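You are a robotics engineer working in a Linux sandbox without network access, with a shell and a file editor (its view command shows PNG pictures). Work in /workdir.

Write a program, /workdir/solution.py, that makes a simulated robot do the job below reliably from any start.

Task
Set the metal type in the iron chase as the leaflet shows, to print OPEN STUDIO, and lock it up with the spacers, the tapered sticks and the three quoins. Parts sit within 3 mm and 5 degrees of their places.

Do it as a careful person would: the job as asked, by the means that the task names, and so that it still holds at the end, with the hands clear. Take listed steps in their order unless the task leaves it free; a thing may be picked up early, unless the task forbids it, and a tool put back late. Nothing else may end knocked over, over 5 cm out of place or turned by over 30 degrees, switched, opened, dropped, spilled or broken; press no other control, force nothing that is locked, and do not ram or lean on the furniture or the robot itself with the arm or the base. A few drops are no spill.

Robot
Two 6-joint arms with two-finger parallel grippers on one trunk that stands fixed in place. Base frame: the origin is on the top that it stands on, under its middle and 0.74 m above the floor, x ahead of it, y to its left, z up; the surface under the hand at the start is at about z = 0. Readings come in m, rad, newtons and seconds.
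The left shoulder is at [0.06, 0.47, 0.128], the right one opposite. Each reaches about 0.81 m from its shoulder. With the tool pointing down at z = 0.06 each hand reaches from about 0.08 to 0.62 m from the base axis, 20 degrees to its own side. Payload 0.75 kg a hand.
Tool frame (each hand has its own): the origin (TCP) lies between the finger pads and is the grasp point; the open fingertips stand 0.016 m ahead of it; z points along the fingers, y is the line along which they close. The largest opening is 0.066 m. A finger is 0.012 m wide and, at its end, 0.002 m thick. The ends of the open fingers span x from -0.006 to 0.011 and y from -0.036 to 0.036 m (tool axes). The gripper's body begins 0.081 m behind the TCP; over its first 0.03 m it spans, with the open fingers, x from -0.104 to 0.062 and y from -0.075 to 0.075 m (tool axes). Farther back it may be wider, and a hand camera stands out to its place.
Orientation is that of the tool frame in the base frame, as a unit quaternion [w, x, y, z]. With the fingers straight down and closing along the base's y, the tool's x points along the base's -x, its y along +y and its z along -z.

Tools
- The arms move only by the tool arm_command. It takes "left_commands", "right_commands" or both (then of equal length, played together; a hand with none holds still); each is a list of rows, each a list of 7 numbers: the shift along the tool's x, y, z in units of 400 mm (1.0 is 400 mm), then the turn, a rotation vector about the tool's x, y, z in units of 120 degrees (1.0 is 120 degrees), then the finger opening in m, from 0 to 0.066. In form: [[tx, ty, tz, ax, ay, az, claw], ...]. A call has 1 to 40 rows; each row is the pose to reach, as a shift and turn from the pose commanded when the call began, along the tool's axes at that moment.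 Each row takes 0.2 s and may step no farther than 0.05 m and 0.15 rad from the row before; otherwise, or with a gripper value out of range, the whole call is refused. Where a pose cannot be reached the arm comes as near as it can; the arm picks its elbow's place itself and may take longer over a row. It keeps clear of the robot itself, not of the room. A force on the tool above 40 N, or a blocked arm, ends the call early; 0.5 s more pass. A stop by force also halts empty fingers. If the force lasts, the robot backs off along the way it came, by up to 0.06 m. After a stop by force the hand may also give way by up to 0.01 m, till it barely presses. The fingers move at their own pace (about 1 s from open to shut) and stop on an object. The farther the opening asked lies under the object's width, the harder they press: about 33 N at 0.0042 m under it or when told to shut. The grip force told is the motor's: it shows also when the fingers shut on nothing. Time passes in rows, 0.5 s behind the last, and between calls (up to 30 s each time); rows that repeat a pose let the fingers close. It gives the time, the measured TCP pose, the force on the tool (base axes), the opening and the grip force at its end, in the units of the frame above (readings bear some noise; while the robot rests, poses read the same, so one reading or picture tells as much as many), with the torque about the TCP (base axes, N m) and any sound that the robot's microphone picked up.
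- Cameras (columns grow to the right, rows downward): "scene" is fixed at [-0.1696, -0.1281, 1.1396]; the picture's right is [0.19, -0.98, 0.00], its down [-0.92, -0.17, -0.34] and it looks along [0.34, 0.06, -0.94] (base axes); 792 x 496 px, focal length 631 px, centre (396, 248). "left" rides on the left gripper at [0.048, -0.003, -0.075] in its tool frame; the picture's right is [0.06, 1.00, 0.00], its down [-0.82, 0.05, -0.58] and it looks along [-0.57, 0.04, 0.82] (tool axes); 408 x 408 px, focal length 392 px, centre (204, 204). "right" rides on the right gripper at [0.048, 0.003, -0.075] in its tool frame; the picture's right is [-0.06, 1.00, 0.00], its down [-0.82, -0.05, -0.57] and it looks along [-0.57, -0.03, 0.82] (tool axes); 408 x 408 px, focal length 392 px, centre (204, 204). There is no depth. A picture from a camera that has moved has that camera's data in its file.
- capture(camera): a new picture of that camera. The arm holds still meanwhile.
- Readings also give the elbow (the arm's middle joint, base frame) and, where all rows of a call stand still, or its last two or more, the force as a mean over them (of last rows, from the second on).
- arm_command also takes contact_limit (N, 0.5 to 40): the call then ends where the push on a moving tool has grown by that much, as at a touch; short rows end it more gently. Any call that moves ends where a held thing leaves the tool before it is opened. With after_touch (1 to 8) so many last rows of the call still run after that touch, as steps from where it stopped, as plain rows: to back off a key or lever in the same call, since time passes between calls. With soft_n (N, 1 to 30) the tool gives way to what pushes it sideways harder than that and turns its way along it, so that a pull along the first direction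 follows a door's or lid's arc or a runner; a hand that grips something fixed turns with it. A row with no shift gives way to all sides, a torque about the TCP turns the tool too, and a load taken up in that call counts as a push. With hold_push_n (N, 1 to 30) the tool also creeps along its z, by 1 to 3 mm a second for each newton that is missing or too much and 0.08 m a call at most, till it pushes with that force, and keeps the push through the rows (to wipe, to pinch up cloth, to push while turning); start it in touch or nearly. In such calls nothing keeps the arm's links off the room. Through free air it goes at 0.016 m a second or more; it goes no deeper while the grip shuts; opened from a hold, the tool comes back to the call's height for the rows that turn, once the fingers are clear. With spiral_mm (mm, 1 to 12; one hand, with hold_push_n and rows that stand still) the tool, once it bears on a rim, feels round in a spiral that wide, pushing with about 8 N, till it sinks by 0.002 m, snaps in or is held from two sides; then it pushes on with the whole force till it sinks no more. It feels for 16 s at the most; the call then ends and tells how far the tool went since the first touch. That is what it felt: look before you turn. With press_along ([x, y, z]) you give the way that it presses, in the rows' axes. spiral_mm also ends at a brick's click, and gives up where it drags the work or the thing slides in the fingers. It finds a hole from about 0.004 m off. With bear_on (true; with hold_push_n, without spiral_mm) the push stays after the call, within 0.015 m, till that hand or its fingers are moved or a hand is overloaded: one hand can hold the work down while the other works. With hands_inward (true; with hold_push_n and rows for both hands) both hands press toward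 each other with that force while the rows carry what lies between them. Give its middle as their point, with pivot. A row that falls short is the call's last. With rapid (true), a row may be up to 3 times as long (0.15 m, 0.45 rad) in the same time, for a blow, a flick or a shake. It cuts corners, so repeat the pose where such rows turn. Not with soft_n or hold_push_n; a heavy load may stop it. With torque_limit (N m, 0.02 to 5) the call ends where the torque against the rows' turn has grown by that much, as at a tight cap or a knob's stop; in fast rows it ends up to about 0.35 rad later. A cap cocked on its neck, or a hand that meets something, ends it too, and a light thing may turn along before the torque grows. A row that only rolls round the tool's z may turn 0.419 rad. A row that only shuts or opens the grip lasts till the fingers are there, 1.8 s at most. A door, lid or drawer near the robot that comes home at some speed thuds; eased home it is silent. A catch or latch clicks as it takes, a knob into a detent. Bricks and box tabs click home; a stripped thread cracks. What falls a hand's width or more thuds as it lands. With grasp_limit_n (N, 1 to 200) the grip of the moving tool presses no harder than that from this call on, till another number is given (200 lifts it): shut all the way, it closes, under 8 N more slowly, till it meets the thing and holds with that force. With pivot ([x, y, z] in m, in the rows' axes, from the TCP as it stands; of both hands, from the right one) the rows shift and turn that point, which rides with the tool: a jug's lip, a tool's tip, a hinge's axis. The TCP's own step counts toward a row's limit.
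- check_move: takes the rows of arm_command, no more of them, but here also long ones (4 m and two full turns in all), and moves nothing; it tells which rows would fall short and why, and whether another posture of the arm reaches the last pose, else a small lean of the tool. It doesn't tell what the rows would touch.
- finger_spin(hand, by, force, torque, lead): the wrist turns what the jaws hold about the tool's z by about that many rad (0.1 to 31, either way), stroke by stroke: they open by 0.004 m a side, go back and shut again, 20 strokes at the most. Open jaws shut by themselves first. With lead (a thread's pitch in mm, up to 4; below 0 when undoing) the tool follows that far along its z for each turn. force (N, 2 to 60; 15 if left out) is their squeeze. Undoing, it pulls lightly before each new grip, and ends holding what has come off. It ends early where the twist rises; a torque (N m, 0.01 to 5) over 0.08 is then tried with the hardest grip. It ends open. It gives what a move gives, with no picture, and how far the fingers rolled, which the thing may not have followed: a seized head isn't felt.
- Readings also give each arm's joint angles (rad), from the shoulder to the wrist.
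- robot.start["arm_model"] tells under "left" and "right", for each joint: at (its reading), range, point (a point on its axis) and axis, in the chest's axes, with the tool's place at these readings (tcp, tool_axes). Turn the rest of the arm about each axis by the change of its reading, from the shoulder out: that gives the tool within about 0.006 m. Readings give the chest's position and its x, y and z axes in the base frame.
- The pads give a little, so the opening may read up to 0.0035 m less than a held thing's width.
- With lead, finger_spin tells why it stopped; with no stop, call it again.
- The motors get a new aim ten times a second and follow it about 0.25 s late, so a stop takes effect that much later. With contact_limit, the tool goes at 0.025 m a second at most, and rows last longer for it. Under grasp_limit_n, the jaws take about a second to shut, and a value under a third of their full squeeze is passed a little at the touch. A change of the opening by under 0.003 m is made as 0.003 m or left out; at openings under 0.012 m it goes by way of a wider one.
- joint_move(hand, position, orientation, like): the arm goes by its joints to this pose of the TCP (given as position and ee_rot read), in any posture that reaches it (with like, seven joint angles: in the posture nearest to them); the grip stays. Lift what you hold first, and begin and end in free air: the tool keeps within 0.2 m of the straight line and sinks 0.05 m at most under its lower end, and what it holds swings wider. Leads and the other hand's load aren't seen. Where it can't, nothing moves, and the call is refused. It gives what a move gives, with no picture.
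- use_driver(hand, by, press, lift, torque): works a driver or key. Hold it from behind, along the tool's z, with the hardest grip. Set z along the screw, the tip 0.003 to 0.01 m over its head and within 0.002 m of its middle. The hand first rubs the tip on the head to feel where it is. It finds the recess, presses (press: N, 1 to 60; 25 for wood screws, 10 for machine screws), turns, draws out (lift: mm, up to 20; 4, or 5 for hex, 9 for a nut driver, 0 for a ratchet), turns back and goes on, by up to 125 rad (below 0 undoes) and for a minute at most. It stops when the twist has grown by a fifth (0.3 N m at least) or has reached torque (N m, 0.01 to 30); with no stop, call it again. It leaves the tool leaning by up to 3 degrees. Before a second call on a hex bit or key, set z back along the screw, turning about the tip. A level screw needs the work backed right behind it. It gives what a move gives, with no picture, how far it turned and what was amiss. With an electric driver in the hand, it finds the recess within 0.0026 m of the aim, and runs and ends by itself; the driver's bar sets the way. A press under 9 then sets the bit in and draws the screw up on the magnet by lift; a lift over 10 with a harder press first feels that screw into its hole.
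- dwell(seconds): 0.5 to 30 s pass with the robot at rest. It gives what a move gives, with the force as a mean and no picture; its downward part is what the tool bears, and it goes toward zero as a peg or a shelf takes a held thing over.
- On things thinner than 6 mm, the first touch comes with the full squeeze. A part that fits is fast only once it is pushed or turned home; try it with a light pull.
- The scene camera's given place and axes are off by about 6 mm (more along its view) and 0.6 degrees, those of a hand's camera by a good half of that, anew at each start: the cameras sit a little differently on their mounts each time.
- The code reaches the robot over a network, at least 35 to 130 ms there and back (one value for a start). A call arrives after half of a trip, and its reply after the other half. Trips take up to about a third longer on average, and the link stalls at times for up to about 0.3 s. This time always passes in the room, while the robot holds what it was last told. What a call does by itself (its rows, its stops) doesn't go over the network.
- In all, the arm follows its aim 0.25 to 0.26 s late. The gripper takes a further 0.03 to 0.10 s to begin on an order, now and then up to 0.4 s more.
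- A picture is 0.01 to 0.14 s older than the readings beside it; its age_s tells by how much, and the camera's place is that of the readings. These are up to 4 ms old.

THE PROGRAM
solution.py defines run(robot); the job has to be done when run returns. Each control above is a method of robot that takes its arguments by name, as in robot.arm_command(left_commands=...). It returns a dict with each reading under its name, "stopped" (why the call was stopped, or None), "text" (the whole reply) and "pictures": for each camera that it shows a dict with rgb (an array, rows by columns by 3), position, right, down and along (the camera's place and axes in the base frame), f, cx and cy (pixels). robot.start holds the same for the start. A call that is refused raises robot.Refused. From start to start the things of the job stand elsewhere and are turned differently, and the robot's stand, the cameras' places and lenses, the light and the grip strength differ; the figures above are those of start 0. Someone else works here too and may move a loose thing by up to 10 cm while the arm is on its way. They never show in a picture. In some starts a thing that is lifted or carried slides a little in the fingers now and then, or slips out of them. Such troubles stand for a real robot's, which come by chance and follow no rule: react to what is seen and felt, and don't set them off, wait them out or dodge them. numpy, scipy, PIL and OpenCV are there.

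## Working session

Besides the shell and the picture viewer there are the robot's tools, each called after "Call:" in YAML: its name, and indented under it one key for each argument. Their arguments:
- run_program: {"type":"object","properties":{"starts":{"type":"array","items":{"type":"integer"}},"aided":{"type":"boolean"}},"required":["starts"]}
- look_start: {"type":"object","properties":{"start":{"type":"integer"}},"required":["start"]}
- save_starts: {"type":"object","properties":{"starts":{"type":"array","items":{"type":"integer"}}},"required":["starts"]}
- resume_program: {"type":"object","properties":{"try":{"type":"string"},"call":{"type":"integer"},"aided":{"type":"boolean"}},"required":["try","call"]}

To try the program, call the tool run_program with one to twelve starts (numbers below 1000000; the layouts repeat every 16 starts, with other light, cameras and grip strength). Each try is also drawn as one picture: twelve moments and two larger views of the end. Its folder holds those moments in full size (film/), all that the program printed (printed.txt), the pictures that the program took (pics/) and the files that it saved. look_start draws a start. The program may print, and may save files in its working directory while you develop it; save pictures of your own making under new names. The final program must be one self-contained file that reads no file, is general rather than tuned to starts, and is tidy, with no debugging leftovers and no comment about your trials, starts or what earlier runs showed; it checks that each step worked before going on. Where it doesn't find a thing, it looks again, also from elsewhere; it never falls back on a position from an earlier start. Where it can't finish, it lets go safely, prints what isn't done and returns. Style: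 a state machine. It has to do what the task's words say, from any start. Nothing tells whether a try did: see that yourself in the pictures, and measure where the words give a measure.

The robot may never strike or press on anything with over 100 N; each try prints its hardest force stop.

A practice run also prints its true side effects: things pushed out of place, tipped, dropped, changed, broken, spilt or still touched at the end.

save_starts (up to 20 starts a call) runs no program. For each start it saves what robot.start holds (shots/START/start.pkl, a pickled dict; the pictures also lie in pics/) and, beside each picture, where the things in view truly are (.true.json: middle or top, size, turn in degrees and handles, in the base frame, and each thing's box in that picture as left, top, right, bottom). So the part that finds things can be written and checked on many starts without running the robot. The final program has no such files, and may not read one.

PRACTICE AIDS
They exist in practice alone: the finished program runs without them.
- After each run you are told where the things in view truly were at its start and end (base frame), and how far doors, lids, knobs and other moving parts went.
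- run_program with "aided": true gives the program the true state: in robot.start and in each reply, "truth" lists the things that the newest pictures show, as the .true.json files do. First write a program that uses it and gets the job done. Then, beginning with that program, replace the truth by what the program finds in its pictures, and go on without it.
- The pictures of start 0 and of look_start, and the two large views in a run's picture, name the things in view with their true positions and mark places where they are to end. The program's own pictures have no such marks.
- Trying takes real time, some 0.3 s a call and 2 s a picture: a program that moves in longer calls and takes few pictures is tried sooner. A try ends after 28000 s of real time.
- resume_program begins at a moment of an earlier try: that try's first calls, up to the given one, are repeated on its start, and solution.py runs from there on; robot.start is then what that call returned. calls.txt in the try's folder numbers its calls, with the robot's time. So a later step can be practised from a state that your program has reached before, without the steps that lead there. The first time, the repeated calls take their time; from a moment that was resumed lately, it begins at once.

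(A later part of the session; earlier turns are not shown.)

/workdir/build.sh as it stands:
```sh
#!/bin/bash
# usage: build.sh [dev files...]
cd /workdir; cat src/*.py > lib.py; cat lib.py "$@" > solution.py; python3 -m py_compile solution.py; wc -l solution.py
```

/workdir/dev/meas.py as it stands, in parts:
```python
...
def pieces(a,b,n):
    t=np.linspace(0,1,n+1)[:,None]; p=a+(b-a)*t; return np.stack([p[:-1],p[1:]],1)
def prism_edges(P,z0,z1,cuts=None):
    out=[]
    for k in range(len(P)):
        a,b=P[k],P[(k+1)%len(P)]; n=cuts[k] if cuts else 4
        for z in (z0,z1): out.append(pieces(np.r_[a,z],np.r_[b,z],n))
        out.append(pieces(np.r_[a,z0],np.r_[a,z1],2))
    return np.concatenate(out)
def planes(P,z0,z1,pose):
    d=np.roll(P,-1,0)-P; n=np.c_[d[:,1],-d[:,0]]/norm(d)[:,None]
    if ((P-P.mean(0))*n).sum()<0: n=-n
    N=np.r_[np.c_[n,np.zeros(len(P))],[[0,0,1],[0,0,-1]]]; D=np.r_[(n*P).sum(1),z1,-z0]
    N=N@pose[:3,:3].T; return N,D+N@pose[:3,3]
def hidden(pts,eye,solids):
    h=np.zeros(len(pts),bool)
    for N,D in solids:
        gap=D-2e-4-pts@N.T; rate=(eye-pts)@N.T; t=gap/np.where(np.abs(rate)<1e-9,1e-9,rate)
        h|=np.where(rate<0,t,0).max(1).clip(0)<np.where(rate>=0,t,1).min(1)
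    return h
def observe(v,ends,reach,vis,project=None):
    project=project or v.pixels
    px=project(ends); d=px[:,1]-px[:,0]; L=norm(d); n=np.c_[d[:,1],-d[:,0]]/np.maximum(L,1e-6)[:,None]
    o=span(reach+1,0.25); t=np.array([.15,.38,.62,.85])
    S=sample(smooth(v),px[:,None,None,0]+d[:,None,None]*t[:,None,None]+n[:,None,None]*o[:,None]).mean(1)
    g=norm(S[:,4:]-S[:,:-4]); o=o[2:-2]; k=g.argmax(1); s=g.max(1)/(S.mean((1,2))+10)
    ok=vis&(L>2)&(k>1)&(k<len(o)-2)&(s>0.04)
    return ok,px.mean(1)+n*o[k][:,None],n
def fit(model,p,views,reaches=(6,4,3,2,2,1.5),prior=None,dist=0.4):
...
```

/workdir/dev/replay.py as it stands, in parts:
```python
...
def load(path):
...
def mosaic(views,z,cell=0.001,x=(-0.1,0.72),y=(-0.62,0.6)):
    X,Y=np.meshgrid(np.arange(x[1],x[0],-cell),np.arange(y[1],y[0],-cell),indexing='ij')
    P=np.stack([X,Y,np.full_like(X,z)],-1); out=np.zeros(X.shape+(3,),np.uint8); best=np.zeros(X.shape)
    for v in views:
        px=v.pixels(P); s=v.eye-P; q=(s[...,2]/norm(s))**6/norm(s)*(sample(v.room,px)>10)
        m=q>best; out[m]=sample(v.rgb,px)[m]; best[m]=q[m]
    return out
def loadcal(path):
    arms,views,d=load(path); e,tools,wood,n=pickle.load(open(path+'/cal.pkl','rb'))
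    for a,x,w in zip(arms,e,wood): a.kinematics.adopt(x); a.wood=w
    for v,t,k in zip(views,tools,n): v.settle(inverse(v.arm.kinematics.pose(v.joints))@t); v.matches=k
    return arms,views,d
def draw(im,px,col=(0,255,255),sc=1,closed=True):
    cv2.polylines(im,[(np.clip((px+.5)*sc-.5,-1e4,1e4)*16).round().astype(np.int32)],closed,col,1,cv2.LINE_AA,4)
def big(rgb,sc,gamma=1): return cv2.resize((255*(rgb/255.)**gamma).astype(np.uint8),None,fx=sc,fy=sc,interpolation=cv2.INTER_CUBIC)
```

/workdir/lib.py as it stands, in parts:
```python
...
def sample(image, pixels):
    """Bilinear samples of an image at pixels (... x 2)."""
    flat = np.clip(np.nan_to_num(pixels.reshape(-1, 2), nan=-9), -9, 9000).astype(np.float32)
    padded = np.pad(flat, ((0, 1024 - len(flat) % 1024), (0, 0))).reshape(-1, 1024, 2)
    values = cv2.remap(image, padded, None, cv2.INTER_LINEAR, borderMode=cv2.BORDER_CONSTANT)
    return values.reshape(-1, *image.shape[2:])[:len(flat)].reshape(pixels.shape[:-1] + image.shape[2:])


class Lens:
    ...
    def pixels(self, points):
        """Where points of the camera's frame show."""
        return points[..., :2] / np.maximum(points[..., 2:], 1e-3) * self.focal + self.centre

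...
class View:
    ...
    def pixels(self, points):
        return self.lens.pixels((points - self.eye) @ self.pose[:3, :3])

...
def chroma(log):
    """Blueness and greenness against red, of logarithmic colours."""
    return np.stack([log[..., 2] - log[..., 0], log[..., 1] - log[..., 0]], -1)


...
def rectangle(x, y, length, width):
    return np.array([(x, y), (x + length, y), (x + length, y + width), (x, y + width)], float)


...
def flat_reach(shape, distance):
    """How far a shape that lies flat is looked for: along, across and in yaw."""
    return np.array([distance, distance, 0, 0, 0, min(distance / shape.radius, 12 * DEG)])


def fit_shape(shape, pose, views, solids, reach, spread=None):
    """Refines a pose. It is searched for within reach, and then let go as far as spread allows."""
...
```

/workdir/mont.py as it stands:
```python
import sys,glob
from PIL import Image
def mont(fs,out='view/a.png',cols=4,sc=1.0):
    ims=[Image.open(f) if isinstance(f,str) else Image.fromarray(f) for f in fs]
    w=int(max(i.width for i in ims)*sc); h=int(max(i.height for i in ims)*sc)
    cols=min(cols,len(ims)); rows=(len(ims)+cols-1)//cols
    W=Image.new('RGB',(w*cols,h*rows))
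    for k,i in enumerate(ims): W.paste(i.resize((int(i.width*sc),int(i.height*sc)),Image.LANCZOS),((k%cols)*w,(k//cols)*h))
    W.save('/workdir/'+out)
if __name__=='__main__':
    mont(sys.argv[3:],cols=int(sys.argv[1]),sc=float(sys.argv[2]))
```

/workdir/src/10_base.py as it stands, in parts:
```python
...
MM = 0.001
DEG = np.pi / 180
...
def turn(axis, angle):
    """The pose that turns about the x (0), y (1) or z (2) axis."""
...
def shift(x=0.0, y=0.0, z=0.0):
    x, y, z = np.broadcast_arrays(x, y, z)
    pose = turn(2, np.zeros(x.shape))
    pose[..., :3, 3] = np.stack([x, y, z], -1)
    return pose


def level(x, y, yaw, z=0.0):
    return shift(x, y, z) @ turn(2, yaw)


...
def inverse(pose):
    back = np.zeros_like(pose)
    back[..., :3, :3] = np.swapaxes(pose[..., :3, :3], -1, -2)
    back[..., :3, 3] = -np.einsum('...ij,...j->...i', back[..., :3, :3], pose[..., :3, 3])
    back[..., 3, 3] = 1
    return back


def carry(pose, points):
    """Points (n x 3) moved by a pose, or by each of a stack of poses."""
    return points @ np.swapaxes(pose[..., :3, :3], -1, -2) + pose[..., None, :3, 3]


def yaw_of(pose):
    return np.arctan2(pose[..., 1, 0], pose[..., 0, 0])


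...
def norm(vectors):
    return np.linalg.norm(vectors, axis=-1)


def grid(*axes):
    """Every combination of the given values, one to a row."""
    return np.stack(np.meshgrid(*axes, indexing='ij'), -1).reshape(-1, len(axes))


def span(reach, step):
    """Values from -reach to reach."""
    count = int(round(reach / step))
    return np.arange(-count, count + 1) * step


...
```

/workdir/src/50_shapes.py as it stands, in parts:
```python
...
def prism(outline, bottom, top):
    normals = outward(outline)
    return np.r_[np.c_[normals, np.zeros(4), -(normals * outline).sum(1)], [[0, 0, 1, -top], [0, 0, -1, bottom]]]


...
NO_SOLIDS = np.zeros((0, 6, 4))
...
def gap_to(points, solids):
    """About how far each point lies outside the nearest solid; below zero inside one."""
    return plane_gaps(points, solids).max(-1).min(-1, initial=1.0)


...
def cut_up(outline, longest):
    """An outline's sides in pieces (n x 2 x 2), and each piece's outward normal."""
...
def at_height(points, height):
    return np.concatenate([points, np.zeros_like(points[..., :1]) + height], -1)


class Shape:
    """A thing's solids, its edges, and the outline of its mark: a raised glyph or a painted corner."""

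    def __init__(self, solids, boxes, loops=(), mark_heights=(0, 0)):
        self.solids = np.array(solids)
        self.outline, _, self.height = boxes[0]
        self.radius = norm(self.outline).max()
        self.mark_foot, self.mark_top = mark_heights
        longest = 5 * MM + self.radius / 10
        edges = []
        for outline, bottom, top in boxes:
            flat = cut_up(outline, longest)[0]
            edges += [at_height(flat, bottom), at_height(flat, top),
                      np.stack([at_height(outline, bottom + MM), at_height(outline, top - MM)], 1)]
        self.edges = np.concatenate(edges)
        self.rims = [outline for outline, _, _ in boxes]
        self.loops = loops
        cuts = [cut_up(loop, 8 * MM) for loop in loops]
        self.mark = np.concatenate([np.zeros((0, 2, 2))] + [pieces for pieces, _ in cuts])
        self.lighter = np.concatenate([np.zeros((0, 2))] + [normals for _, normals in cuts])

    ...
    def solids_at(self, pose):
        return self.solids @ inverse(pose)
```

View /workdir/view/a.png

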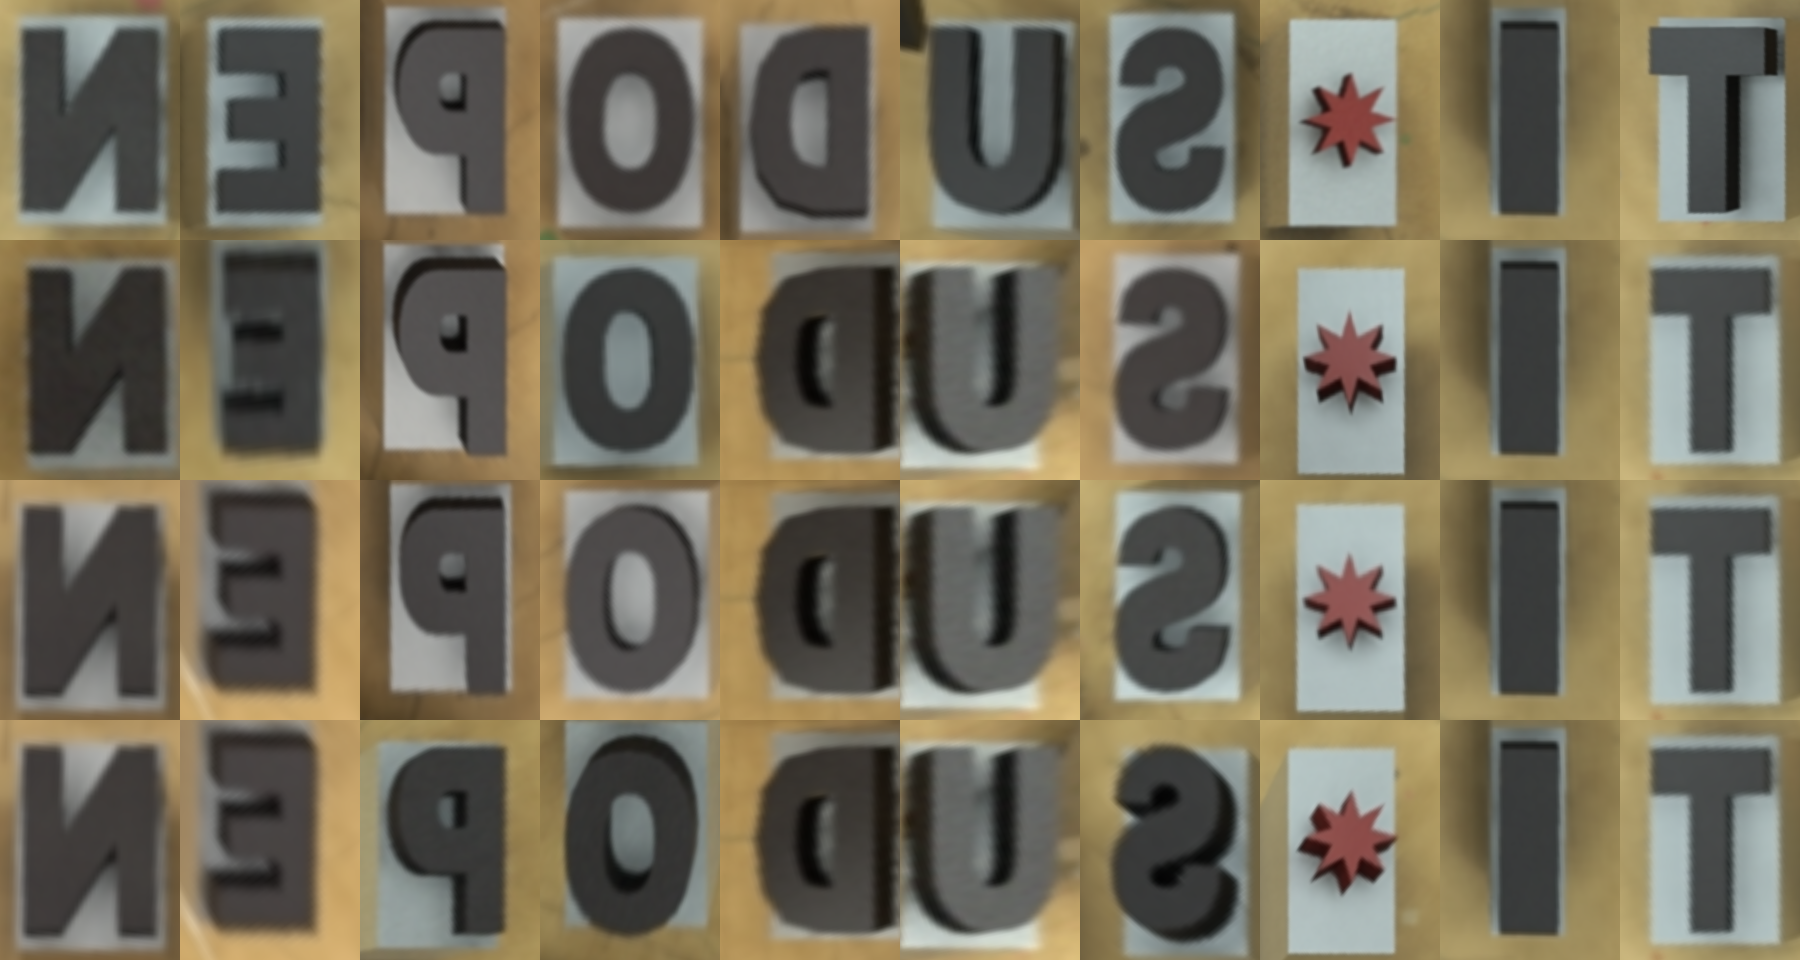

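```bash
cd /workdir && cat > t.py <<'EOF'
import pickle,cv2,numpy as np
res=pickle.load(open('dev/glyphs.pkl','rb'))
for k in ('letter s block','letter o block','letter p block','letter d block'):
    l=sorted(res[k],key=lambda a:a[0]); g=l[0][1][...,1]
    dark=np.percentile(g[100:380,100:260],30); m=(g<dark*1.42).astype(np.uint8)
    m[:40]=m[-40:]=0; m[:,:35]=m[:,-35:]=0
    cs,_=cv2.findContours(m,cv2.RETR_LIST,cv2.CHAIN_APPROX_NONE)
    for c in cs:
        if len(c)>60: print(k,[(float(round((r-240)/10,1)),float(round((q-180)/10,1))) for q,r in cv2.approxPolyDP(c,4,True)[:,0]],l[0][2].round(2))
EOF
python3 t.py
```

```text
letter s block [(-18.2, -1.1), (-16.9, -4.8), (-14.4, -7.7), (-11.2, -9.3), (-7.8, -9.7), (-7.1, -8.6), (-7.1, -3.7), (-10.0, -2.3), (-10.8, 0.0), (-9.5, 2.7), (-7.5, 3.0), (-5.3, -0.1), (-3.3, -5.5), (-1.3, -7.7), (2.3, -9.9), (7.1, -10.4), (10.1, -10.1), (14.8, -8.1), (17.1, -5.3), (18.1, -2.3), (18.2, 0.4), (17.1, 5.4), (14.3, 8.6), (11.0, 10.1), (6.0, 10.7), (5.6, 4.6), (8.8, 3.5), (9.8, 1.4), (9.4, -1.5), (8.0, -2.6), (6.4, -2.5), (2.4, 5.9), (1.0, 7.6), (-2.9, 9.8), (-6.9, 10.5), (-13.5, 9.2), (-16.1, 7.1), (-17.9, 3.5)] [-0.04  0.03  0.29]
letter s block [(-18.8, 14.1), (-13.3, 13.4), (2.6, 14.2), (7.9, 13.7), (10.0, 14.4)] [-0.04  0.03  0.29]
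letter o block [(-9.3, 0.0), (-7.6, 3.7), (-5.4, 5.0), (-1.7, 5.6), (6.2, 5.0), (9.4, 2.8), (10.2, 0.4), (10.0, -1.5), (8.8, -3.3), (6.2, -4.9), (3.1, -5.6), (-3.0, -5.4), (-5.6, -4.7), (-8.6, -2.7)] [0.05 0.   0.3 ]
letter o block [(-17.9, 0.0), (-17.0, -4.7), (-15.8, -6.9), (-13.6, -8.9), (-5.9, -12.0), (1.9, -12.3), (9.3, -11.2), (14.2, -8.7), (17.5, -4.3), (18.3, 1.3), (16.8, 5.8), (13.4, 9.3), (8.1, 11.5), (-0.7, 12.6), (-6.8, 11.7), (-13.4, 9.1), (-15.7, 7.0), (-16.9, 4.9)] [0.05 0.   0.3 ]
letter p block [(-8.3, -1.4), (-9.0, -0.5), (-8.9, 1.2), (-7.1, 1.4), (-6.4, -1.1), (-7.0, -1.6)] [-0.1  -0.05  0.18]
letter p block [(-19.9, -5.6), (-18.8, -7.6), (-16.8, -9.3), (-11.6, -11.4), (-5.6, -11.4), (-1.2, -10.2), (3.4, -7.9), (5.8, -5.6), (7.6, 1.5), (15.8, 2.0), (19.1, 3.3), (19.9, 8.4), (19.4, 11.1), (18.4, 11.6), (-18.2, 11.3), (-20.0, 9.7)] [-0.1  -0.05  0.18]
letter p block [(-20.0, -14.5), (20.0, -14.5), (20.0, -1.8), (19.4, -3.0), (19.3, -12.7), (18.5, -13.4), (-14.2, -12.7), (-20.0, -13.1)] [-0.1  -0.05  0.18]
letter d block [(4.3, -14.5), (11.6, -14.5)] [ 0.13 -0.04  0.26]
letter d block [(-7.7, 1.8), (-7.2, 2.7), (-5.6, 3.2), (1.8, 3.6), (8.3, 3.3), (9.4, 1.7), (8.2, -1.8), (6.0, -3.3), (-0.4, -4.1), (-4.0, -3.7), (-6.4, -2.7), (-7.2, -1.5)] [ 0.13 -0.04  0.26]
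letter d block [(-16.6, -5.3), (-10.9, -9.8), (1.0, -12.2), (4.9, -12.1), (11.6, -10.7), (17.1, -6.9), (17.9, -5.7), (19.8, 0.4), (19.4, 10.9), (18.0, 11.6), (-18.1, 11.3), (-18.5, 1.4)] [ 0.13 -0.04  0.26]
```

```bash
cd /workdir && cat > t.py <<'EOF'
import sys,json; sys.path.insert(0,'dev')
from meas import *
OFF={0:(1.3,2,0),4:(0.3,3.7,0),8:(1.2,2.1,0)}
def chase(p):
    x,y,yaw,A,B,a,b,H,F,m0,m1,m2=p; T=level(x*MM,y*MM,yaw*DEG)
    O=rectangle(-A/2,-B/2,A,B)*MM; I=rectangle(-a/2,-b/2,a,b)*MM
    Lm=(np.array([(m0,m0),(m2,m0),(m2,m1),(m1,m1),(m1,m2),(m0,m2)])-(A/2,B/2))*MM
    e=np.concatenate([prism_edges(O,0,H*MM,[10]*4),prism_edges(I,F*MM,H*MM,[10]*4)]+[pieces(np.r_[Lm[k],H*MM],np.r_[Lm[(k+1)%6],H*MM],3) for k in range(6)])
    W=[rectangle(-A/2,-B/2,(A-a)/2,B),rectangle(a/2,-B/2,(A-a)/2,B),rectangle(-A/2,-B/2,A,(B-b)/2),rectangle(-A/2,b/2,A,(B-b)/2)]
    return carry(T,e),[planes(w*MM,0,H*MM,T) for w in W]+[planes(O,0,F*MM,T)]
ims=[]
for s in (0,4,8):
    arms,views,d=loadcal(f'runs/008_start{s}'); views=[v for v in views if v.opening>.06 and v.matches>15]
    t=json.load(open(f'shots/{s}/pics/000_scene.true.json'))['things'][0]
    p0=[t['centre'][0]*1e3+OFF[s][0],t['centre'][1]*1e3+OFF[s][1],t['yaw']-90,181,237,153,209,24,4,2.5,10.5,40]
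    p,r,vs=fit(chase,p0,views,reaches=(4,3,3,2,2,1.5),dist=.3); print(s,np.round(p,2),r,len(vs))
    e,so=chase(p)
    v=min([v for v in vs if sample(v.room,v.pixels(e[-1:,0]))[0]>20],key=lambda v:norm(v.eye-e[-1,0])); im=big(v.rgb,1.5,.7)
    for q in v.pixels(e[~hidden(e.mean(1),v.eye,so)]): draw(im,q[0]+(q[1]-q[0])*np.array([[0],[.4]]),sc=1.5,closed=False)
    ims.append(im)
mont(ims,cols=3)
EOF
python3 t.py
```

```text
0 [ 269.37  -28.2  -185.74  180.39  236.42  153.47  209.27   24.09    8.89    2.48   10.77   39.75] 0.2634121458480732 33
4 [312.06 -11.58 -81.34 180.35 236.94 153.39 209.61  24.13   8.97   2.46  10.84  39.91] 0.23932068267612455 21
8 [ 294.52  -47.9  -178.87  180.56  236.18  153.46  209.24   24.21    8.83    2.35   10.83   39.81] 0.2485116858373249 30
```

View /workdir/view/a.png

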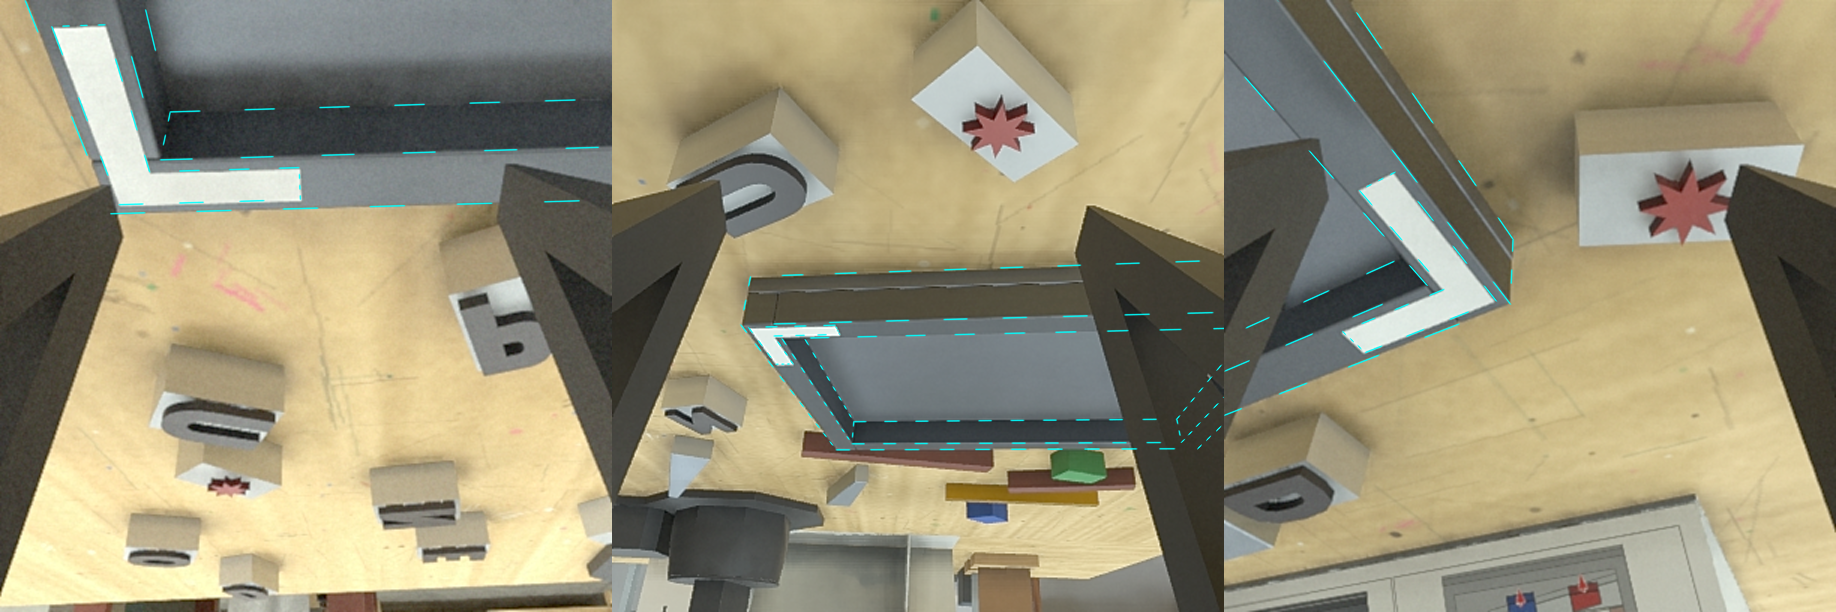

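```bash
cd /workdir && cat > src/52_parts.py <<'EOF'
# ---------------------------------------------------------------------------------------------
# The job as the leaflet shows it. Outlines are in millimetres from the chase's inner corner at
# the white mark: x runs down the page and y to the right
# ---------------------------------------------------------------------------------------------

BED, WALL, FLOOR, RIM = np.array([153, 209]), 14, 8 * MM, 24 * MM
# Colours of top faces: blueness and greenness against the table's.
GREY, BROWN, YELLOW = (0.6, 0.2), (-0.05, -0.42), (-0.7, -0.05)
GREEN, BLUE, RED = (0.65, 0.85), (1.55, 0.6), (-0.4, -0.85)


def loop(*numbers):
    return np.reshape(numbers, (-1, 2)).astype(float)


def mirrored(axis, *numbers):
    half = loop(*numbers)
    return np.r_[half, half[::-1] * np.where(np.arange(2) == axis, -1, 1)]


def half_turned(*numbers):
    return np.r_[loop(*numbers), -loop(*numbers)]


# Glyphs about their blocks' middles. Each loop has the glyph on its left.
STAR_ANGLES = np.arange(16) * np.pi / 8
GLYPHS = {
    'star': [np.c_[np.cos(STAR_ANGLES), np.sin(STAR_ANGLES)] * np.tile([9.5, 4.5], 8)[:, None]],
    'N': [half_turned(-18.5, -13.5, 18.5, -13.5, 18.5, -5, 1, 5, 18.5, 5)],
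    'E': [mirrored(0, 4.5, -8, 4.5, 1, 9.5, 1, 9.5, -10, 18.5, -10, 18.5, 10)],
    'P': [loop(-18.5, 10.5, -18.5, 0, -17.4, -4.7, -14.6, -8.3, -10, -10.2, -6, -10.5, -1.5, -10.2, 3, -8.3, 5.9, -4.7,
               7, 1.5, 18.5, 1.5, 18.5, 10.5), loop(-9.5, 1.5, -2, 1.5, -2.6, -1.2, -5.8, -2.5, -9, -1.2)],
    'O': [mirrored(0, 3, -12.7, 9, -11.6, 14, -9, 17.3, -4.7, 18.5, 0, 17.3, 4.7, 14, 9, 9, 11.6, 3, 12.7),
          mirrored(0, 3, 5.3, 7, 4.2, 9.2, 1.7, 9.2, -1.7, 7, -4.2, 3, -5.3)],
    'I': [rectangle(-18.5, -6, 37, 12)],
    'D': [mirrored(0, 3, -12, 10.5, -10.4, 16, -6.2, 18.5, 0.5, 18.5, 12), mirrored(0, 9.5, 3, 8.5, -1.2, 4, -3.5)],
    'U': [mirrored(1, 9.5, -1.3, 6.5, -3.5, -18.5, -3.5, -18.5, -12.5, 6, -12.5, 11.7, -11.1, 16, -7.5, 18.3, -2.7)],
    'T': [mirrored(1, -18.5, -11.5, -9.5, -11.5, -9.5, -4.5, 18.5, -4.5)],
    'S': [loop(-18.4, -1.1, -17.1, -5, -14.6, -8, -11.2, -9.7, -7, -10.2, -7, -3, -9.8, -2.2, -10.6, 0, -9.4, 2.4,
               -7.3, 2.7, -5.3, -0.1, -3.3, -5.5, -1.3, -7.9, 2.3, -10.1, 7.1, -10.7, 11, -10.2, 15, -8.1, 17.3, -5.1,
               18.5, 0, 17.3, 5.4, 14.5, 8.7, 11, 10.3, 5.5, 10.8, 5.5, 3.6, 8.6, 3.2, 9.7, 0.5, 8.6, -2.1, 6.4, -2.3,
               2.4, 5.9, -2.7, 10, -7.5, 10.8, -13.5, 9.3, -16.3, 7.1, -18, 3.5)],
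}
BLOCK_WIDTHS = {'star': 22, 'N': 30, 'E': 23, 'P': 24, 'O': 29, 'I': 15, 'D': 27, 'U': 28, 'T': 26, 'S': 25}


@dataclass(eq=False)
class Part:
    """A thing of the job. Its place is given in the chase's frame, its pose in the base frame."""
    name: str
    shape: Shape
    colour: tuple
    place: np.ndarray = None
    reversible: bool = False
    pose: np.ndarray = None

    @property
    def solids(self):
        return self.shape.solids_at(self.pose)


def make_chase():
    inner = rectangle(*-BED / 2, *BED) * MM
    outer = rectangle(*-BED / 2 - WALL, *BED + 2 * WALL) * MM
    walls = [prism(np.array([outer[k - 1], outer[k], inner[k], inner[k - 1]]), 0, RIM) for k in range(4)]
    corner = outer[0] + loop(2.6, 2.6, 2.6, 40, 11, 40, 11, 11, 40, 11, 40, 2.6) * MM
    shape = Shape(walls + [prism(outer, 0, FLOOR)], [(outer, 0, RIM), (inner, FLOOR, RIM)], [corner], (RIM, RIM))
    return Part('chase', shape, GREY)


def make_part(name, outline, height, colour, reversible=False, glyph=()):
    middle = outline.mean(0)
    outline = (outline - middle) * MM
    raised = 3 * MM if glyph else 0
    shape = Shape([prism(outline, 0, height * MM)], [(outline, 0, height * MM)],
                  [points * MM for points in glyph], (height * MM, height * MM + raised))
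    return Part(name, shape, colour, shift(*(middle - BED / 2) * MM, FLOOR), reversible)


def make_row(top, signs):
    lefts = 17 + np.cumsum([0] + [BLOCK_WIDTHS[sign] for sign in signs])
    return [make_part(f'{sign} block', rectangle(top, left, 42, BLOCK_WIDTHS[sign]), 20, GREY,
                      sign in ('star', 'N', 'O', 'I'), GLYPHS[sign]) for sign, left in zip(signs, lefts)]


def make_parts():
    """The parts in the order in which they go in."""
    return [
        make_part('short spacer', rectangle(0, 0, 108, 17), 16, BROWN, True),
        make_part('long spacer', rectangle(0, 17, 17, 149), 16, BROWN, True),
        *make_row(17, ['star', 'N', 'E', 'P', 'O', 'star']),
        make_part('thin strip', rectangle(59, 17, 8, 149), 16, YELLOW, True),
        *make_row(67, 'OIDUTS'),
        make_part('short stick', loop(0, 167, 108, 167, 108, 178.2, 0, 191.7), 16, GREY),
        make_part('long stick', loop(109, 0, 139, 0, 118.25, 166, 109, 166), 16, GREY),
        make_part('green quoin', loop(40, 187.9, 76, 183.4, 76, 209, 40, 209), 20, GREEN),
        make_part('red quoin', loop(136.5, 24.5, 153, 24.5, 153, 60.5, 132, 60.5), 20, RED),
        make_part('blue quoin', loop(126.5, 104.5, 153, 104.5, 153, 140.5, 122, 140.5), 20, BLUE)]


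EOF
cat > src/57_search.py <<'EOF'
# ---------------------------------------------------------------------------------------------
# Searching the table
# ---------------------------------------------------------------------------------------------

TABLE = np.array([(-0.08, -0.62), (0.72, 0.58)])
HALF_TURN = turn(2, np.pi)


class Chart:
    """The table from above at one height: the strength of edges in eight directions, and the colour."""

    CELL = 1.5 * MM

    def __init__(self, views, height, area, solids):
        self.corner = area[0]
        points = at_height(np.stack(np.meshgrid(*[np.arange(*ends, self.CELL) for ends in area.T], indexing='ij'), -1), height)
        angles = np.arange(8) * np.pi / 8
        sums = np.zeros(points.shape[:2] + (11,), np.float32)
        for view in views:
            low, high = np.maximum(0, (view.eye[:2] + [[-0.33], [0.33]] - self.corner) / self.CELL).astype(int)
            near = points[low[0]:high[0], low[1]:high[1]]
            if not near.size:
                continue
            pixels, away = view.pixels(near), norm(near - view.eye)
            weight = ((view.eye[2] - height) / away) ** 6 / away * (sample(view.room, pixels) > 8)
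            weight[weight > 0] *= ~hidden(near[weight > 0], view.eye, solids)
            log = sample(view.log, pixels)
            down, right = (cv2.Sobel(log, -1, dx, dy, scale=0.25) for dx, dy in ((0, 1), (1, 0)))
            tensor = np.stack([down * down, 2 * down * right, right * right], -1).mean(2)
            power = tensor[..., :1] + tensor[..., 2:] + 1e-9
            share = tensor @ np.array([np.cos(angles) ** 2, np.cos(angles) * np.sin(angles), np.sin(angles) ** 2]) / power
            layers = [share ** 4 * power / (power + 0.1 ** 2), chroma(log) - view.arm.wood, np.ones_like(power)]
            sums[low[0]:high[0], low[1]:high[1]] += np.concatenate(layers, -1) * weight[..., None]
        self.seen = sums[..., 10]
        means = sums / (sums[..., 10:] + 1e-4)
        self.edges = [cv2.dilate((250 * means[..., k]).astype(np.uint16), np.ones((2, 2))) for k in range(8)]
        self.colours = means[..., 8:10]

    def like(self, colour):
        return (250 * likeness(self.colours, colour) * (self.seen > 1e-3)).astype(np.uint16)

    def rim_probes(self, outline, count):
        """Points along an outline, each with the direction across it."""
        pieces, normals = cut_up(outline, 3 * MM)
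        chosen = np.linspace(0, len(pieces), min(count, len(pieces)), endpoint=False).astype(int)
        return list(zip(pieces.mean(1)[chosen], np.arctan2(normals[:, 1], normals[:, 0])[chosen]))

    def match(self, edge_probes, colour_probes, yaws, count):
        """The best places for a pattern of edges and colours, as (score, x, y, yaw), best first."""
        rows, columns = self.seen.shape
        pad = int(max(norm(point) for point, _ in edge_probes + colour_probes) / self.CELL) + 2
        edges = [np.pad(layer, pad) for layer in self.edges]
        colours = {colour: np.pad(self.like(colour), pad) for colour in {colour for _, colour in colour_probes}}

        def mean(probes, yaw):
            total = np.zeros((rows, columns), np.uint16)
            for point, layer in probes:
                row, column = np.rint(turn(2, yaw)[:2, :2] @ point / self.CELL).astype(int) + pad
                total += layer[row:row + rows, column:column + columns]
            return total * np.float32(1 / (250 * len(probes)))

        best, best_yaw = np.zeros((2, rows, columns), np.float32)
        for yaw in yaws:
            score = mean([(point, edges[round((angle + yaw) / np.pi * 8) % 8]) for point, angle in edge_probes], yaw)
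            score *= mean([(point, colours[colour]) for point, colour in colour_probes], yaw)
            best_yaw[score > best] = yaw
            np.maximum(best, score, out=best)
        found = []
        for _ in range(count):
            row, column = np.unravel_index(best.argmax(), best.shape)
            found.append((best[row, column], *self.corner + np.array([row, column]) * self.CELL, best_yaw[row, column]))
            cv2.circle(best, (int(column), int(row)), 12, 0, -1)
        return found


def likeness(colours, colour):
    return 1 / (1 + (norm(colours - np.array(colour)) / (0.2 + 0.15 * norm(colour))) ** 4)


def top_points(shape):
    """Points spread over a shape's top face, off its middle."""
    a, b = grid([0.15, 0.38, 0.62, 0.85], [0.2, 0.8]).T[..., None]
    corners = np.roll(shape.outline, int(norm(shape.outline[1] - shape.outline[0]) < norm(shape.outline[2] - shape.outline[1])), 0)
    return (1 - b) * ((1 - a) * corners[0] + a * corners[1]) + b * ((1 - a) * corners[3] + a * corners[2])


def colour_match(part, pose, views, solids):
    """How like the part's colour its top shows at this pose, from 0 to 1."""
    points = carry(pose, at_height(top_points(part.shape), part.shape.height))
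    likes = []
    for view in views:
        pixels = view.pixels(points)
        seen = (sample(view.room, pixels) > 5) & ~hidden(points, view.eye, solids)
        likes += list(likeness(chroma(sample(view.log, pixels[seen])) - view.arm.wood, part.colour))
    return np.mean(likes) if likes else 0.0


def best_views(shape, pose, views, solids, count):
    """The views that show most of a shape at this pose, from near and from above."""
    points = carry(pose, at_height(cut_up(shape.outline, shape.radius / 3)[0][:, 0], shape.height))
    merits = []
    for view in views:
        away = norm(points - view.eye)
        seen = (sample(view.room, view.pixels(points)) > 6) & ~hidden(points, view.eye, solids)
        merits.append(seen.mean() * np.mean(seen * (view.eye[2] / away) ** 3 / away))
    return [views[k] for k in np.argsort(merits)[::-1][:count] if merits[k] > 0.25 * max(merits)]


def sightings(part, chart, base, views, solids, count):
    """Fits of the part wherever the chart shows something like it."""
    shape = part.shape
    edge_probes = [probe for outline in shape.rims for probe in chart.rim_probes(outline, 36)]
    if shape.mark_top > shape.mark_foot:
        edge_probes = edge_probes[::2] + [probe for outline in shape.loops
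                                          for probe in chart.rim_probes(outline, 36)]
    steps = int(np.pi * shape.radius / (2.5 * MM))
    yaws = np.arange(steps if part.reversible or part.place is None else 2 * steps) * np.pi / steps
    fits = []
    for score, x, y, yaw in chart.match(edge_probes, [(point, part.colour) for point in top_points(shape)], yaws, count):
        poses = [level(x, y, yaw + flip, base) for flip in ([0] if part.reversible else [0, np.pi])]
        chosen = best_views(shape, poses[0], views, solids, 3 if part.place is not None else 8)
        if score < 0.25 or not chosen:
            continue
        fit = max((fit_shape(shape, pose, chosen, solids, flat_reach(shape, 4 * MM)) for pose in poses),
                  key=lambda fit: fit.score)
        fits.append((fit.score * min(1, 1.4 * colour_match(part, fit.pose, chosen, solids)), fit.pose, score))
    return fits


def overlap(part, pose, solids):
    """How deep the part would lie in these solids."""
    outline = cut_up(part.shape.outline, 4 * MM)[0][:, 0]
    points = at_height(np.r_[outline, outline / 2], part.shape.height / 2)
    return -gap_to(carry(pose, points), solids).min()


def search(parts, views, area, bases, solids):
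    """Gives each part that the views show in this area its pose. The solids hide, and hold no part."""
    charts, found, candidates = {}, {}, []
    for part in parts:
        if part.name not in found:
            found[part.name] = []
            count = 2 + sum(other.name == part.name for other in parts)
            for base in bases:
                storey = round((base + (part.shape.height + part.shape.mark_top) / 2) / (5.4 * MM))
                if storey not in charts:
                    charts[storey] = Chart(views, storey * 5.4 * MM, area, solids)
                found[part.name] += sightings(part, charts[storey], base, views, solids, count)
        candidates += [(score, part, pose) for score, pose, _ in found[part.name]]
    for score, part, pose in sorted(candidates, key=lambda candidate: -candidate[0]):
        if part.pose is None and score > 0.5 and overlap(part, pose, solids) < 2.5 * MM:
            part.pose = pose
            solids = np.concatenate([solids, part.solids])
    return found


def find_leaflet(views):
    """The middle of the leaflet's foot, with x pointing behind it, or None."""
    chart = Chart(views, 2 * MM, np.array([(0.33, -0.6), (0.72, 0.58)]), NO_SOLIDS)
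    along = np.linspace(-0.2, 0.2, 21)
    colour_probes = [(np.array([x, y]), colour) for y in along for x, colour in ((7 * MM, GREY), (-7 * MM, (0, 0)))]
    colour_probes += [(np.array([5 * MM, y]), (0, 0)) for y in (-0.24, -0.23, -0.22, 0.22, 0.23, 0.24)]
    score, x, y, yaw = chart.match([(np.array([0, y]), 0) for y in along], colour_probes, span(35, 0.5) * DEG, 1)[0]
    return level(x, y, yaw) if score > 0.4 else None, score


EOF
python3 - <<'EOF'
p='src/50_shapes.py'; s=open(p).read()
s=s.replace("mark_heights=(0, 0)","mark_heights"); s=s.replace("loops=(), mark_heights","loops, mark_heights"); open(p,'w').write(s)
EOF
./build.sh
cat > t.py <<'EOF'
import sys,json,time; sys.path.insert(0,'dev')
from meas import *
ims=[]
for s in (0,4,8):
    arms,views,d=loadcal(f'runs/008_start{s}'); views=views[:28]
    t=time.time(); L,sc=find_leaflet(views); print('leaflet',L[:2,3],yaw_of(L)/DEG,sc,time.time()-t)
    lea=(prism(rectangle(0,-.22,.2,.44),0,.3)@inverse(L))[None]
    chase=make_chase(); parts=make_parts()
    f=search([chase]+parts,views,TABLE,[0],lea); print(time.time()-t)
    for k,l in f.items(): print(' ',k.ljust(13),' '.join(f'{a:.2f}/{c:.2f}' for a,_,c in l),end=' ');  p=[q for q in [chase]+parts if q.name==k][0]; print('MISSING' if any(q.pose is None for q in [chase]+parts if q.name==k) else np.round(np.median([chroma(sample(v.log,v.pixels(carry(p.pose,at_height(top_points(p.shape),p.shape.height)))))-v.arm.wood for v in best_views(p.shape,p.pose,views,lea,1)][0],0),2))
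    im=mosaic(views,0.018,x=(-0.1,0.65))
    for p in [chase]+parts:
        if p.pose is None: continue
        for o in list(p.shape.rims)+list(p.shape.loops):
            P=carry(p.pose,at_height(o,0)); draw(im,np.c_[600-P[:,1]*1e3,650-P[:,0]*1e3])
    P=carry(L,np.array([(0,-.21,0),(0,.21,0)])); draw(im,np.c_[600-P[:,1]*1e3,650-P[:,0]*1e3])
    ims.append(im)
mont(ims,cols=2,sc=.8)
EOF
python3 t.py
```

```text
1053 solution.pyTraceback (most recent call last):
  File "/workdir/t.py", line 6, in <module>
    t=time.time(); L,sc=find_leaflet(views); print('leaflet',L[:2,3],yaw_of(L)/DEG,sc,time.time()-t)
                        ~~~~~~~~~~~~^^^^^^^
  File "/workdir/lib.py", line 910, in find_leaflet
    chart = Chart(views, 2 * MM, np.array([(0.33, -0.6), (0.72, 0.58)]), NO_SOLIDS)
  File "/workdir/lib.py", line 777, in __init__
    weight[weight > 0] *= ~hidden(near[weight > 0], view.eye, solids)
                           ~~~~~~^^^^^^^^^^^^^^^^^^^^^^^^^^^^^^^^^^^^
  File "/workdir/lib.py", line 422, in hidden
    near, far = plane_gaps(points, solids) + 0.2 * MM, plane_gaps(eye, solids) + 0.2 * MM
                ~~~~~~~~~~^^^^^^^^^^^^^^^^
  File "/workdir/lib.py", line 412, in plane_gaps
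    return (points @ solids[..., :3].reshape(-1, 3).T + solids[..., 3].ravel()).reshape(*points.shape[:-1], -1, 6)
           ~~~~~~~~~~~~~~~~~~~~~~~~~~~~~~~~~~~~~~~~~~~~~~~~~~~~~~~~~~~~~~~~~~~~~~~~~~~~^^^^^^^^^^^^^^^^^^^^^^^^^^^
ValueError: cannot reshape array of size 0 into shape (0,newaxis,6)
```

View /workdir/view/a.png

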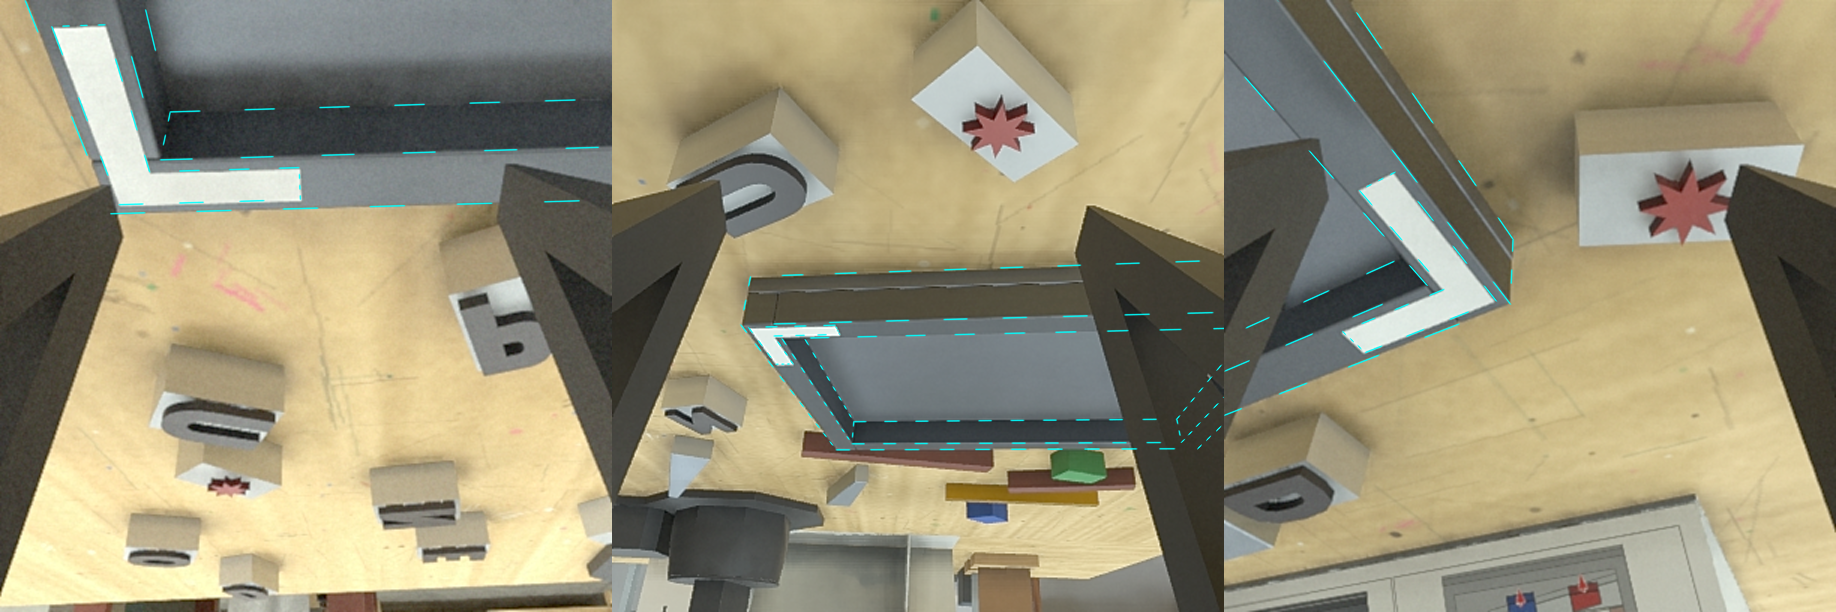

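```bash
cd /workdir && sed -i 's/    return (points @ solids\[..., :3\].reshape(-1, 3).T + solids\[..., 3\].ravel()).reshape(\*points.shape\[:-1\], -1, 6)/    return np.tensordot(points, solids[..., :3], (-1, -1)) + solids[..., 3]/' src/50_shapes.py && ./build.sh && python3 t.py
```

```text
1053 solution.py
leaflet [0.504 0.024] 1.9999999845072665 0.8038689 0.9148390293121338
10.372810125350952
  chase         0.92/0.70 0.39/0.54 0.39/0.51 [0.68 0.22]
  short spacer  0.83/0.75 0.81/0.70 0.92/0.70 [ 0.04 -0.26]
  long spacer   0.90/0.77 0.66/0.62 0.60/0.59 [ 0.02 -0.27]
  star block    0.82/0.54 0.31/0.54 0.82/0.53 0.32/0.48 [0.56 0.17]
  N block       0.80/0.79 0.39/0.68 0.34/0.66 [0.52 0.13]
  E block       0.80/0.83 0.29/0.67 0.37/0.65 [0.55 0.14]
  P block       0.70/0.78 0.62/0.70 0.55/0.67 [0.56 0.16]
  O block       0.90/0.89 0.85/0.84 0.59/0.74 0.71/0.70 [0.53 0.14]
  thin strip    0.58/0.49 0.55/0.43 0.24/0.37 [-0.35 -0.01]
  I block       0.24/0.74 0.27/0.72 0.80/0.68 [0.51 0.13]
  D block       0.79/0.86 0.61/0.75 0.59/0.74 [0.49 0.11]
  U block       0.80/0.81 0.61/0.73 0.33/0.73 [0.53 0.14]
  T block       0.79/0.84 0.44/0.67 0.45/0.65 [0.59 0.19]
  S block       0.83/0.84 0.54/0.66 0.50/0.65 [0.54 0.15]
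  short stick   0.40/0.81 0.61/0.79 0.78/0.73 [0.61 0.2 ]
  long stick    0.78/0.86 0.36/0.68 0.63/0.67 [0.65 0.22]
  green quoin   0.94/0.86 [0.68 0.75]
  red quoin     0.91/0.80 [-0.38 -0.72]
  blue quoin    0.94/0.83 [1.46 0.52]
leaflet [ 0.528 -0.036] 0.0 0.83578616 0.8457326889038086
9.836124897003174
  chase         0.94/0.74 0.38/0.56 0.34/0.53 [0.66 0.22]
  short spacer  0.61/0.75 0.93/0.72 0.69/0.71 MISSING
  long spacer   0.97/0.76 0.78/0.63 0.78/0.61 [ 0.02 -0.26]
  star block    0.85/0.57 0.79/0.54 0.38/0.52 0.32/0.49 [0.54 0.16]
  N block       0.78/0.76 0.29/0.68 0.53/0.65 [0.46 0.09]
  E block       0.87/0.89 0.31/0.69 0.32/0.68 [0.53 0.14]
  P block       0.73/0.84 0.65/0.77 0.61/0.67 [0.52 0.14]
  O block       0.91/0.86 0.86/0.83 0.44/0.68 0.61/0.68 [0.52 0.14]
  thin strip    0.59/0.56 0.45/0.49 0.31/0.44 [-0.04  0.11]
  I block       0.89/0.84 0.30/0.73 0.41/0.70 [0.52 0.14]
  D block       0.84/0.81 0.64/0.75 0.65/0.74 [0.52 0.13]
  U block       0.82/0.78 0.64/0.72 0.64/0.72 [0.53 0.14]
  T block       0.87/0.81 0.53/0.68 0.51/0.64 [0.58 0.19]
  S block       0.88/0.83 0.51/0.65 0.53/0.63 [0.54 0.16]
  short stick   0.88/0.85 0.63/0.81 0.69/0.80 [0.66 0.22]
  long stick    0.83/0.87 0.68/0.70 0.39/0.69 [0.64 0.21]
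  green quoin   0.93/0.83 [0.67 0.79]
  red quoin     0.94/0.67 [-0.29 -0.63]
  blue quoin    0.93/0.84 [1.45 0.5 ]
leaflet [ 0.516 -0.127] -4.500000125223909 0.7775825 0.8567888736724854
9.757999658584595
  chase         0.92/0.72 0.15/0.56 0.16/0.52 [0.66 0.21]
  short spacer  0.73/0.80 0.88/0.80 0.69/0.75 [-0.1  -0.34]
  long spacer   0.83/0.83 0.67/0.70 0.71/0.66 MISSING
  star block    0.79/0.54 0.30/0.48 0.85/0.48 0.26/0.48 [0.55 0.17]
  N block       0.89/0.80 0.31/0.66 0.34/0.66 [0.52 0.13]
  E block       0.75/0.80 0.30/0.71 0.46/0.68 [0.52 0.12]
  P block       0.70/0.85 0.52/0.68 0.50/0.67 [0.54 0.15]
  O block       0.81/0.80 0.84/0.80 0.59/0.73 0.65/0.69 [0.52 0.13]
  thin strip    0.68/0.65 0.59/0.52 0.49/0.46 [-0.39 -0.02]
  I block       0.79/0.82 0.22/0.78 0.32/0.74 [0.51 0.13]
  D block       0.80/0.84 0.60/0.74 0.56/0.71 [0.51 0.13]
  U block       0.78/0.78 0.59/0.74 0.56/0.70 [0.54 0.15]
  T block       0.85/0.83 0.39/0.66 0.43/0.64 [0.56 0.17]
  S block       0.79/0.77 0.29/0.64 0.50/0.64 [0.55 0.16]
  short stick   0.81/0.84 0.55/0.84 0.76/0.83 [0.67 0.22]
  long stick    0.92/0.92 0.80/0.73 0.51/0.69 [0.67 0.22]
  green quoin   0.89/0.81 [0.68 0.78]
  red quoin     0.92/0.77 [-0.4  -0.71]
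  blue quoin    0.97/0.84 [1.39 0.48]
```

```bash
cd /workdir && cat > t.py <<'EOF'
import sys,json; sys.path.insert(0,'dev')
from meas import *
V=[]
for s in (0,4,8):
    arms,views,d=loadcal(f'runs/008_start{s}')
    for a in arms:
        vs=[v for v in views if v.arm is a]; 
        V.append([v for v in vs if 0.005<v.opening<.06]+[v for v in vs if v.opening>.06][::6])
def edges(g,opening):
    tip,x0,x1,y0,t,sx0,sx1,sy0,sy1=g; out=[]
    for side in (-1,1):
        def P(h,xs,outer): return np.array([(x1+sx1*h) if xs else (x0-sx0*h), side*(opening*500+y0+((t+sy1*h) if outer else sy0*h)),tip-h])*MM
        out+=[pieces(P(0,0,0),P(0,1,0),3),pieces(P(1,0,0),P(30,0,0),6),pieces(P(1,1,1),P(30,1,1),6),pieces(P(0,1,0),P(0,1,1),1),pieces(P(1,1,0),P(25,1,0),5)]
    return np.concatenate(out)
p=np.r_[16,-4,8,0,1.5,.31,.31,.075,.41,np.zeros(18)]
def proj(v,k,p): 
    M=inverse(shift(*p[9+3*k:12+3*k]*MM)@v.arm.kinematics.mount); return lambda e:v.lens.pixels(carry(M,e))
for reach in (9,8,6,5,4,3,2,2,1.5):
    obs=[]
    for k,vs in enumerate(V):
        for v in vs:
            e=edges(p[:9],v.opening); pr=proj(v,k,p); px=pr(e); vis=((px>12)&(px<396)).all((1,2))
            ok,q,n=observe(v,e,reach,vis,pr); obs.append((k,v,ok,q[ok],n[ok]))
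    def res(p):
        return np.r_[np.concatenate([((proj(v,k,p)(edges(p[:9],v.opening).mean(1)[ok])-q)*n).sum(1) for k,v,ok,q,n in obs]),p[9:]*1.0]
    r=least_squares(res,p,loss='cauchy',f_scale=reach/3,max_nfev=6); p=r.x
print(p[:9],np.median(abs(r.fun))); print(p[9:].reshape(-1,3))
ims=[]
for k,j in ((2,0),(3,1),(4,2)):
    v=V[k][j]; im=big(v.rgb,1.5,.45)
    for q in proj(v,k,p)(edges(p[:9],v.opening)): draw(im,q[0]+(q[1]-q[0])*np.array([[0],[.4]]),sc=1.5,closed=False)
    ims.append(im)
mont(ims,cols=3)
EOF
python3 t.py
```

```text
[16.032 -1.461  8.593 -0.06   1.392  0.359  0.346  0.099 -0.187] 0.2592098586177598
[[-0.059  0.089  0.221]
 [-0.081 -0.013  0.242]
 [ 0.057  0.226 -0.717]
 [ 0.051 -0.03   0.172]
 [ 0.07  -0.011 -0.247]
 [-0.038 -0.08  -0.104]]
```

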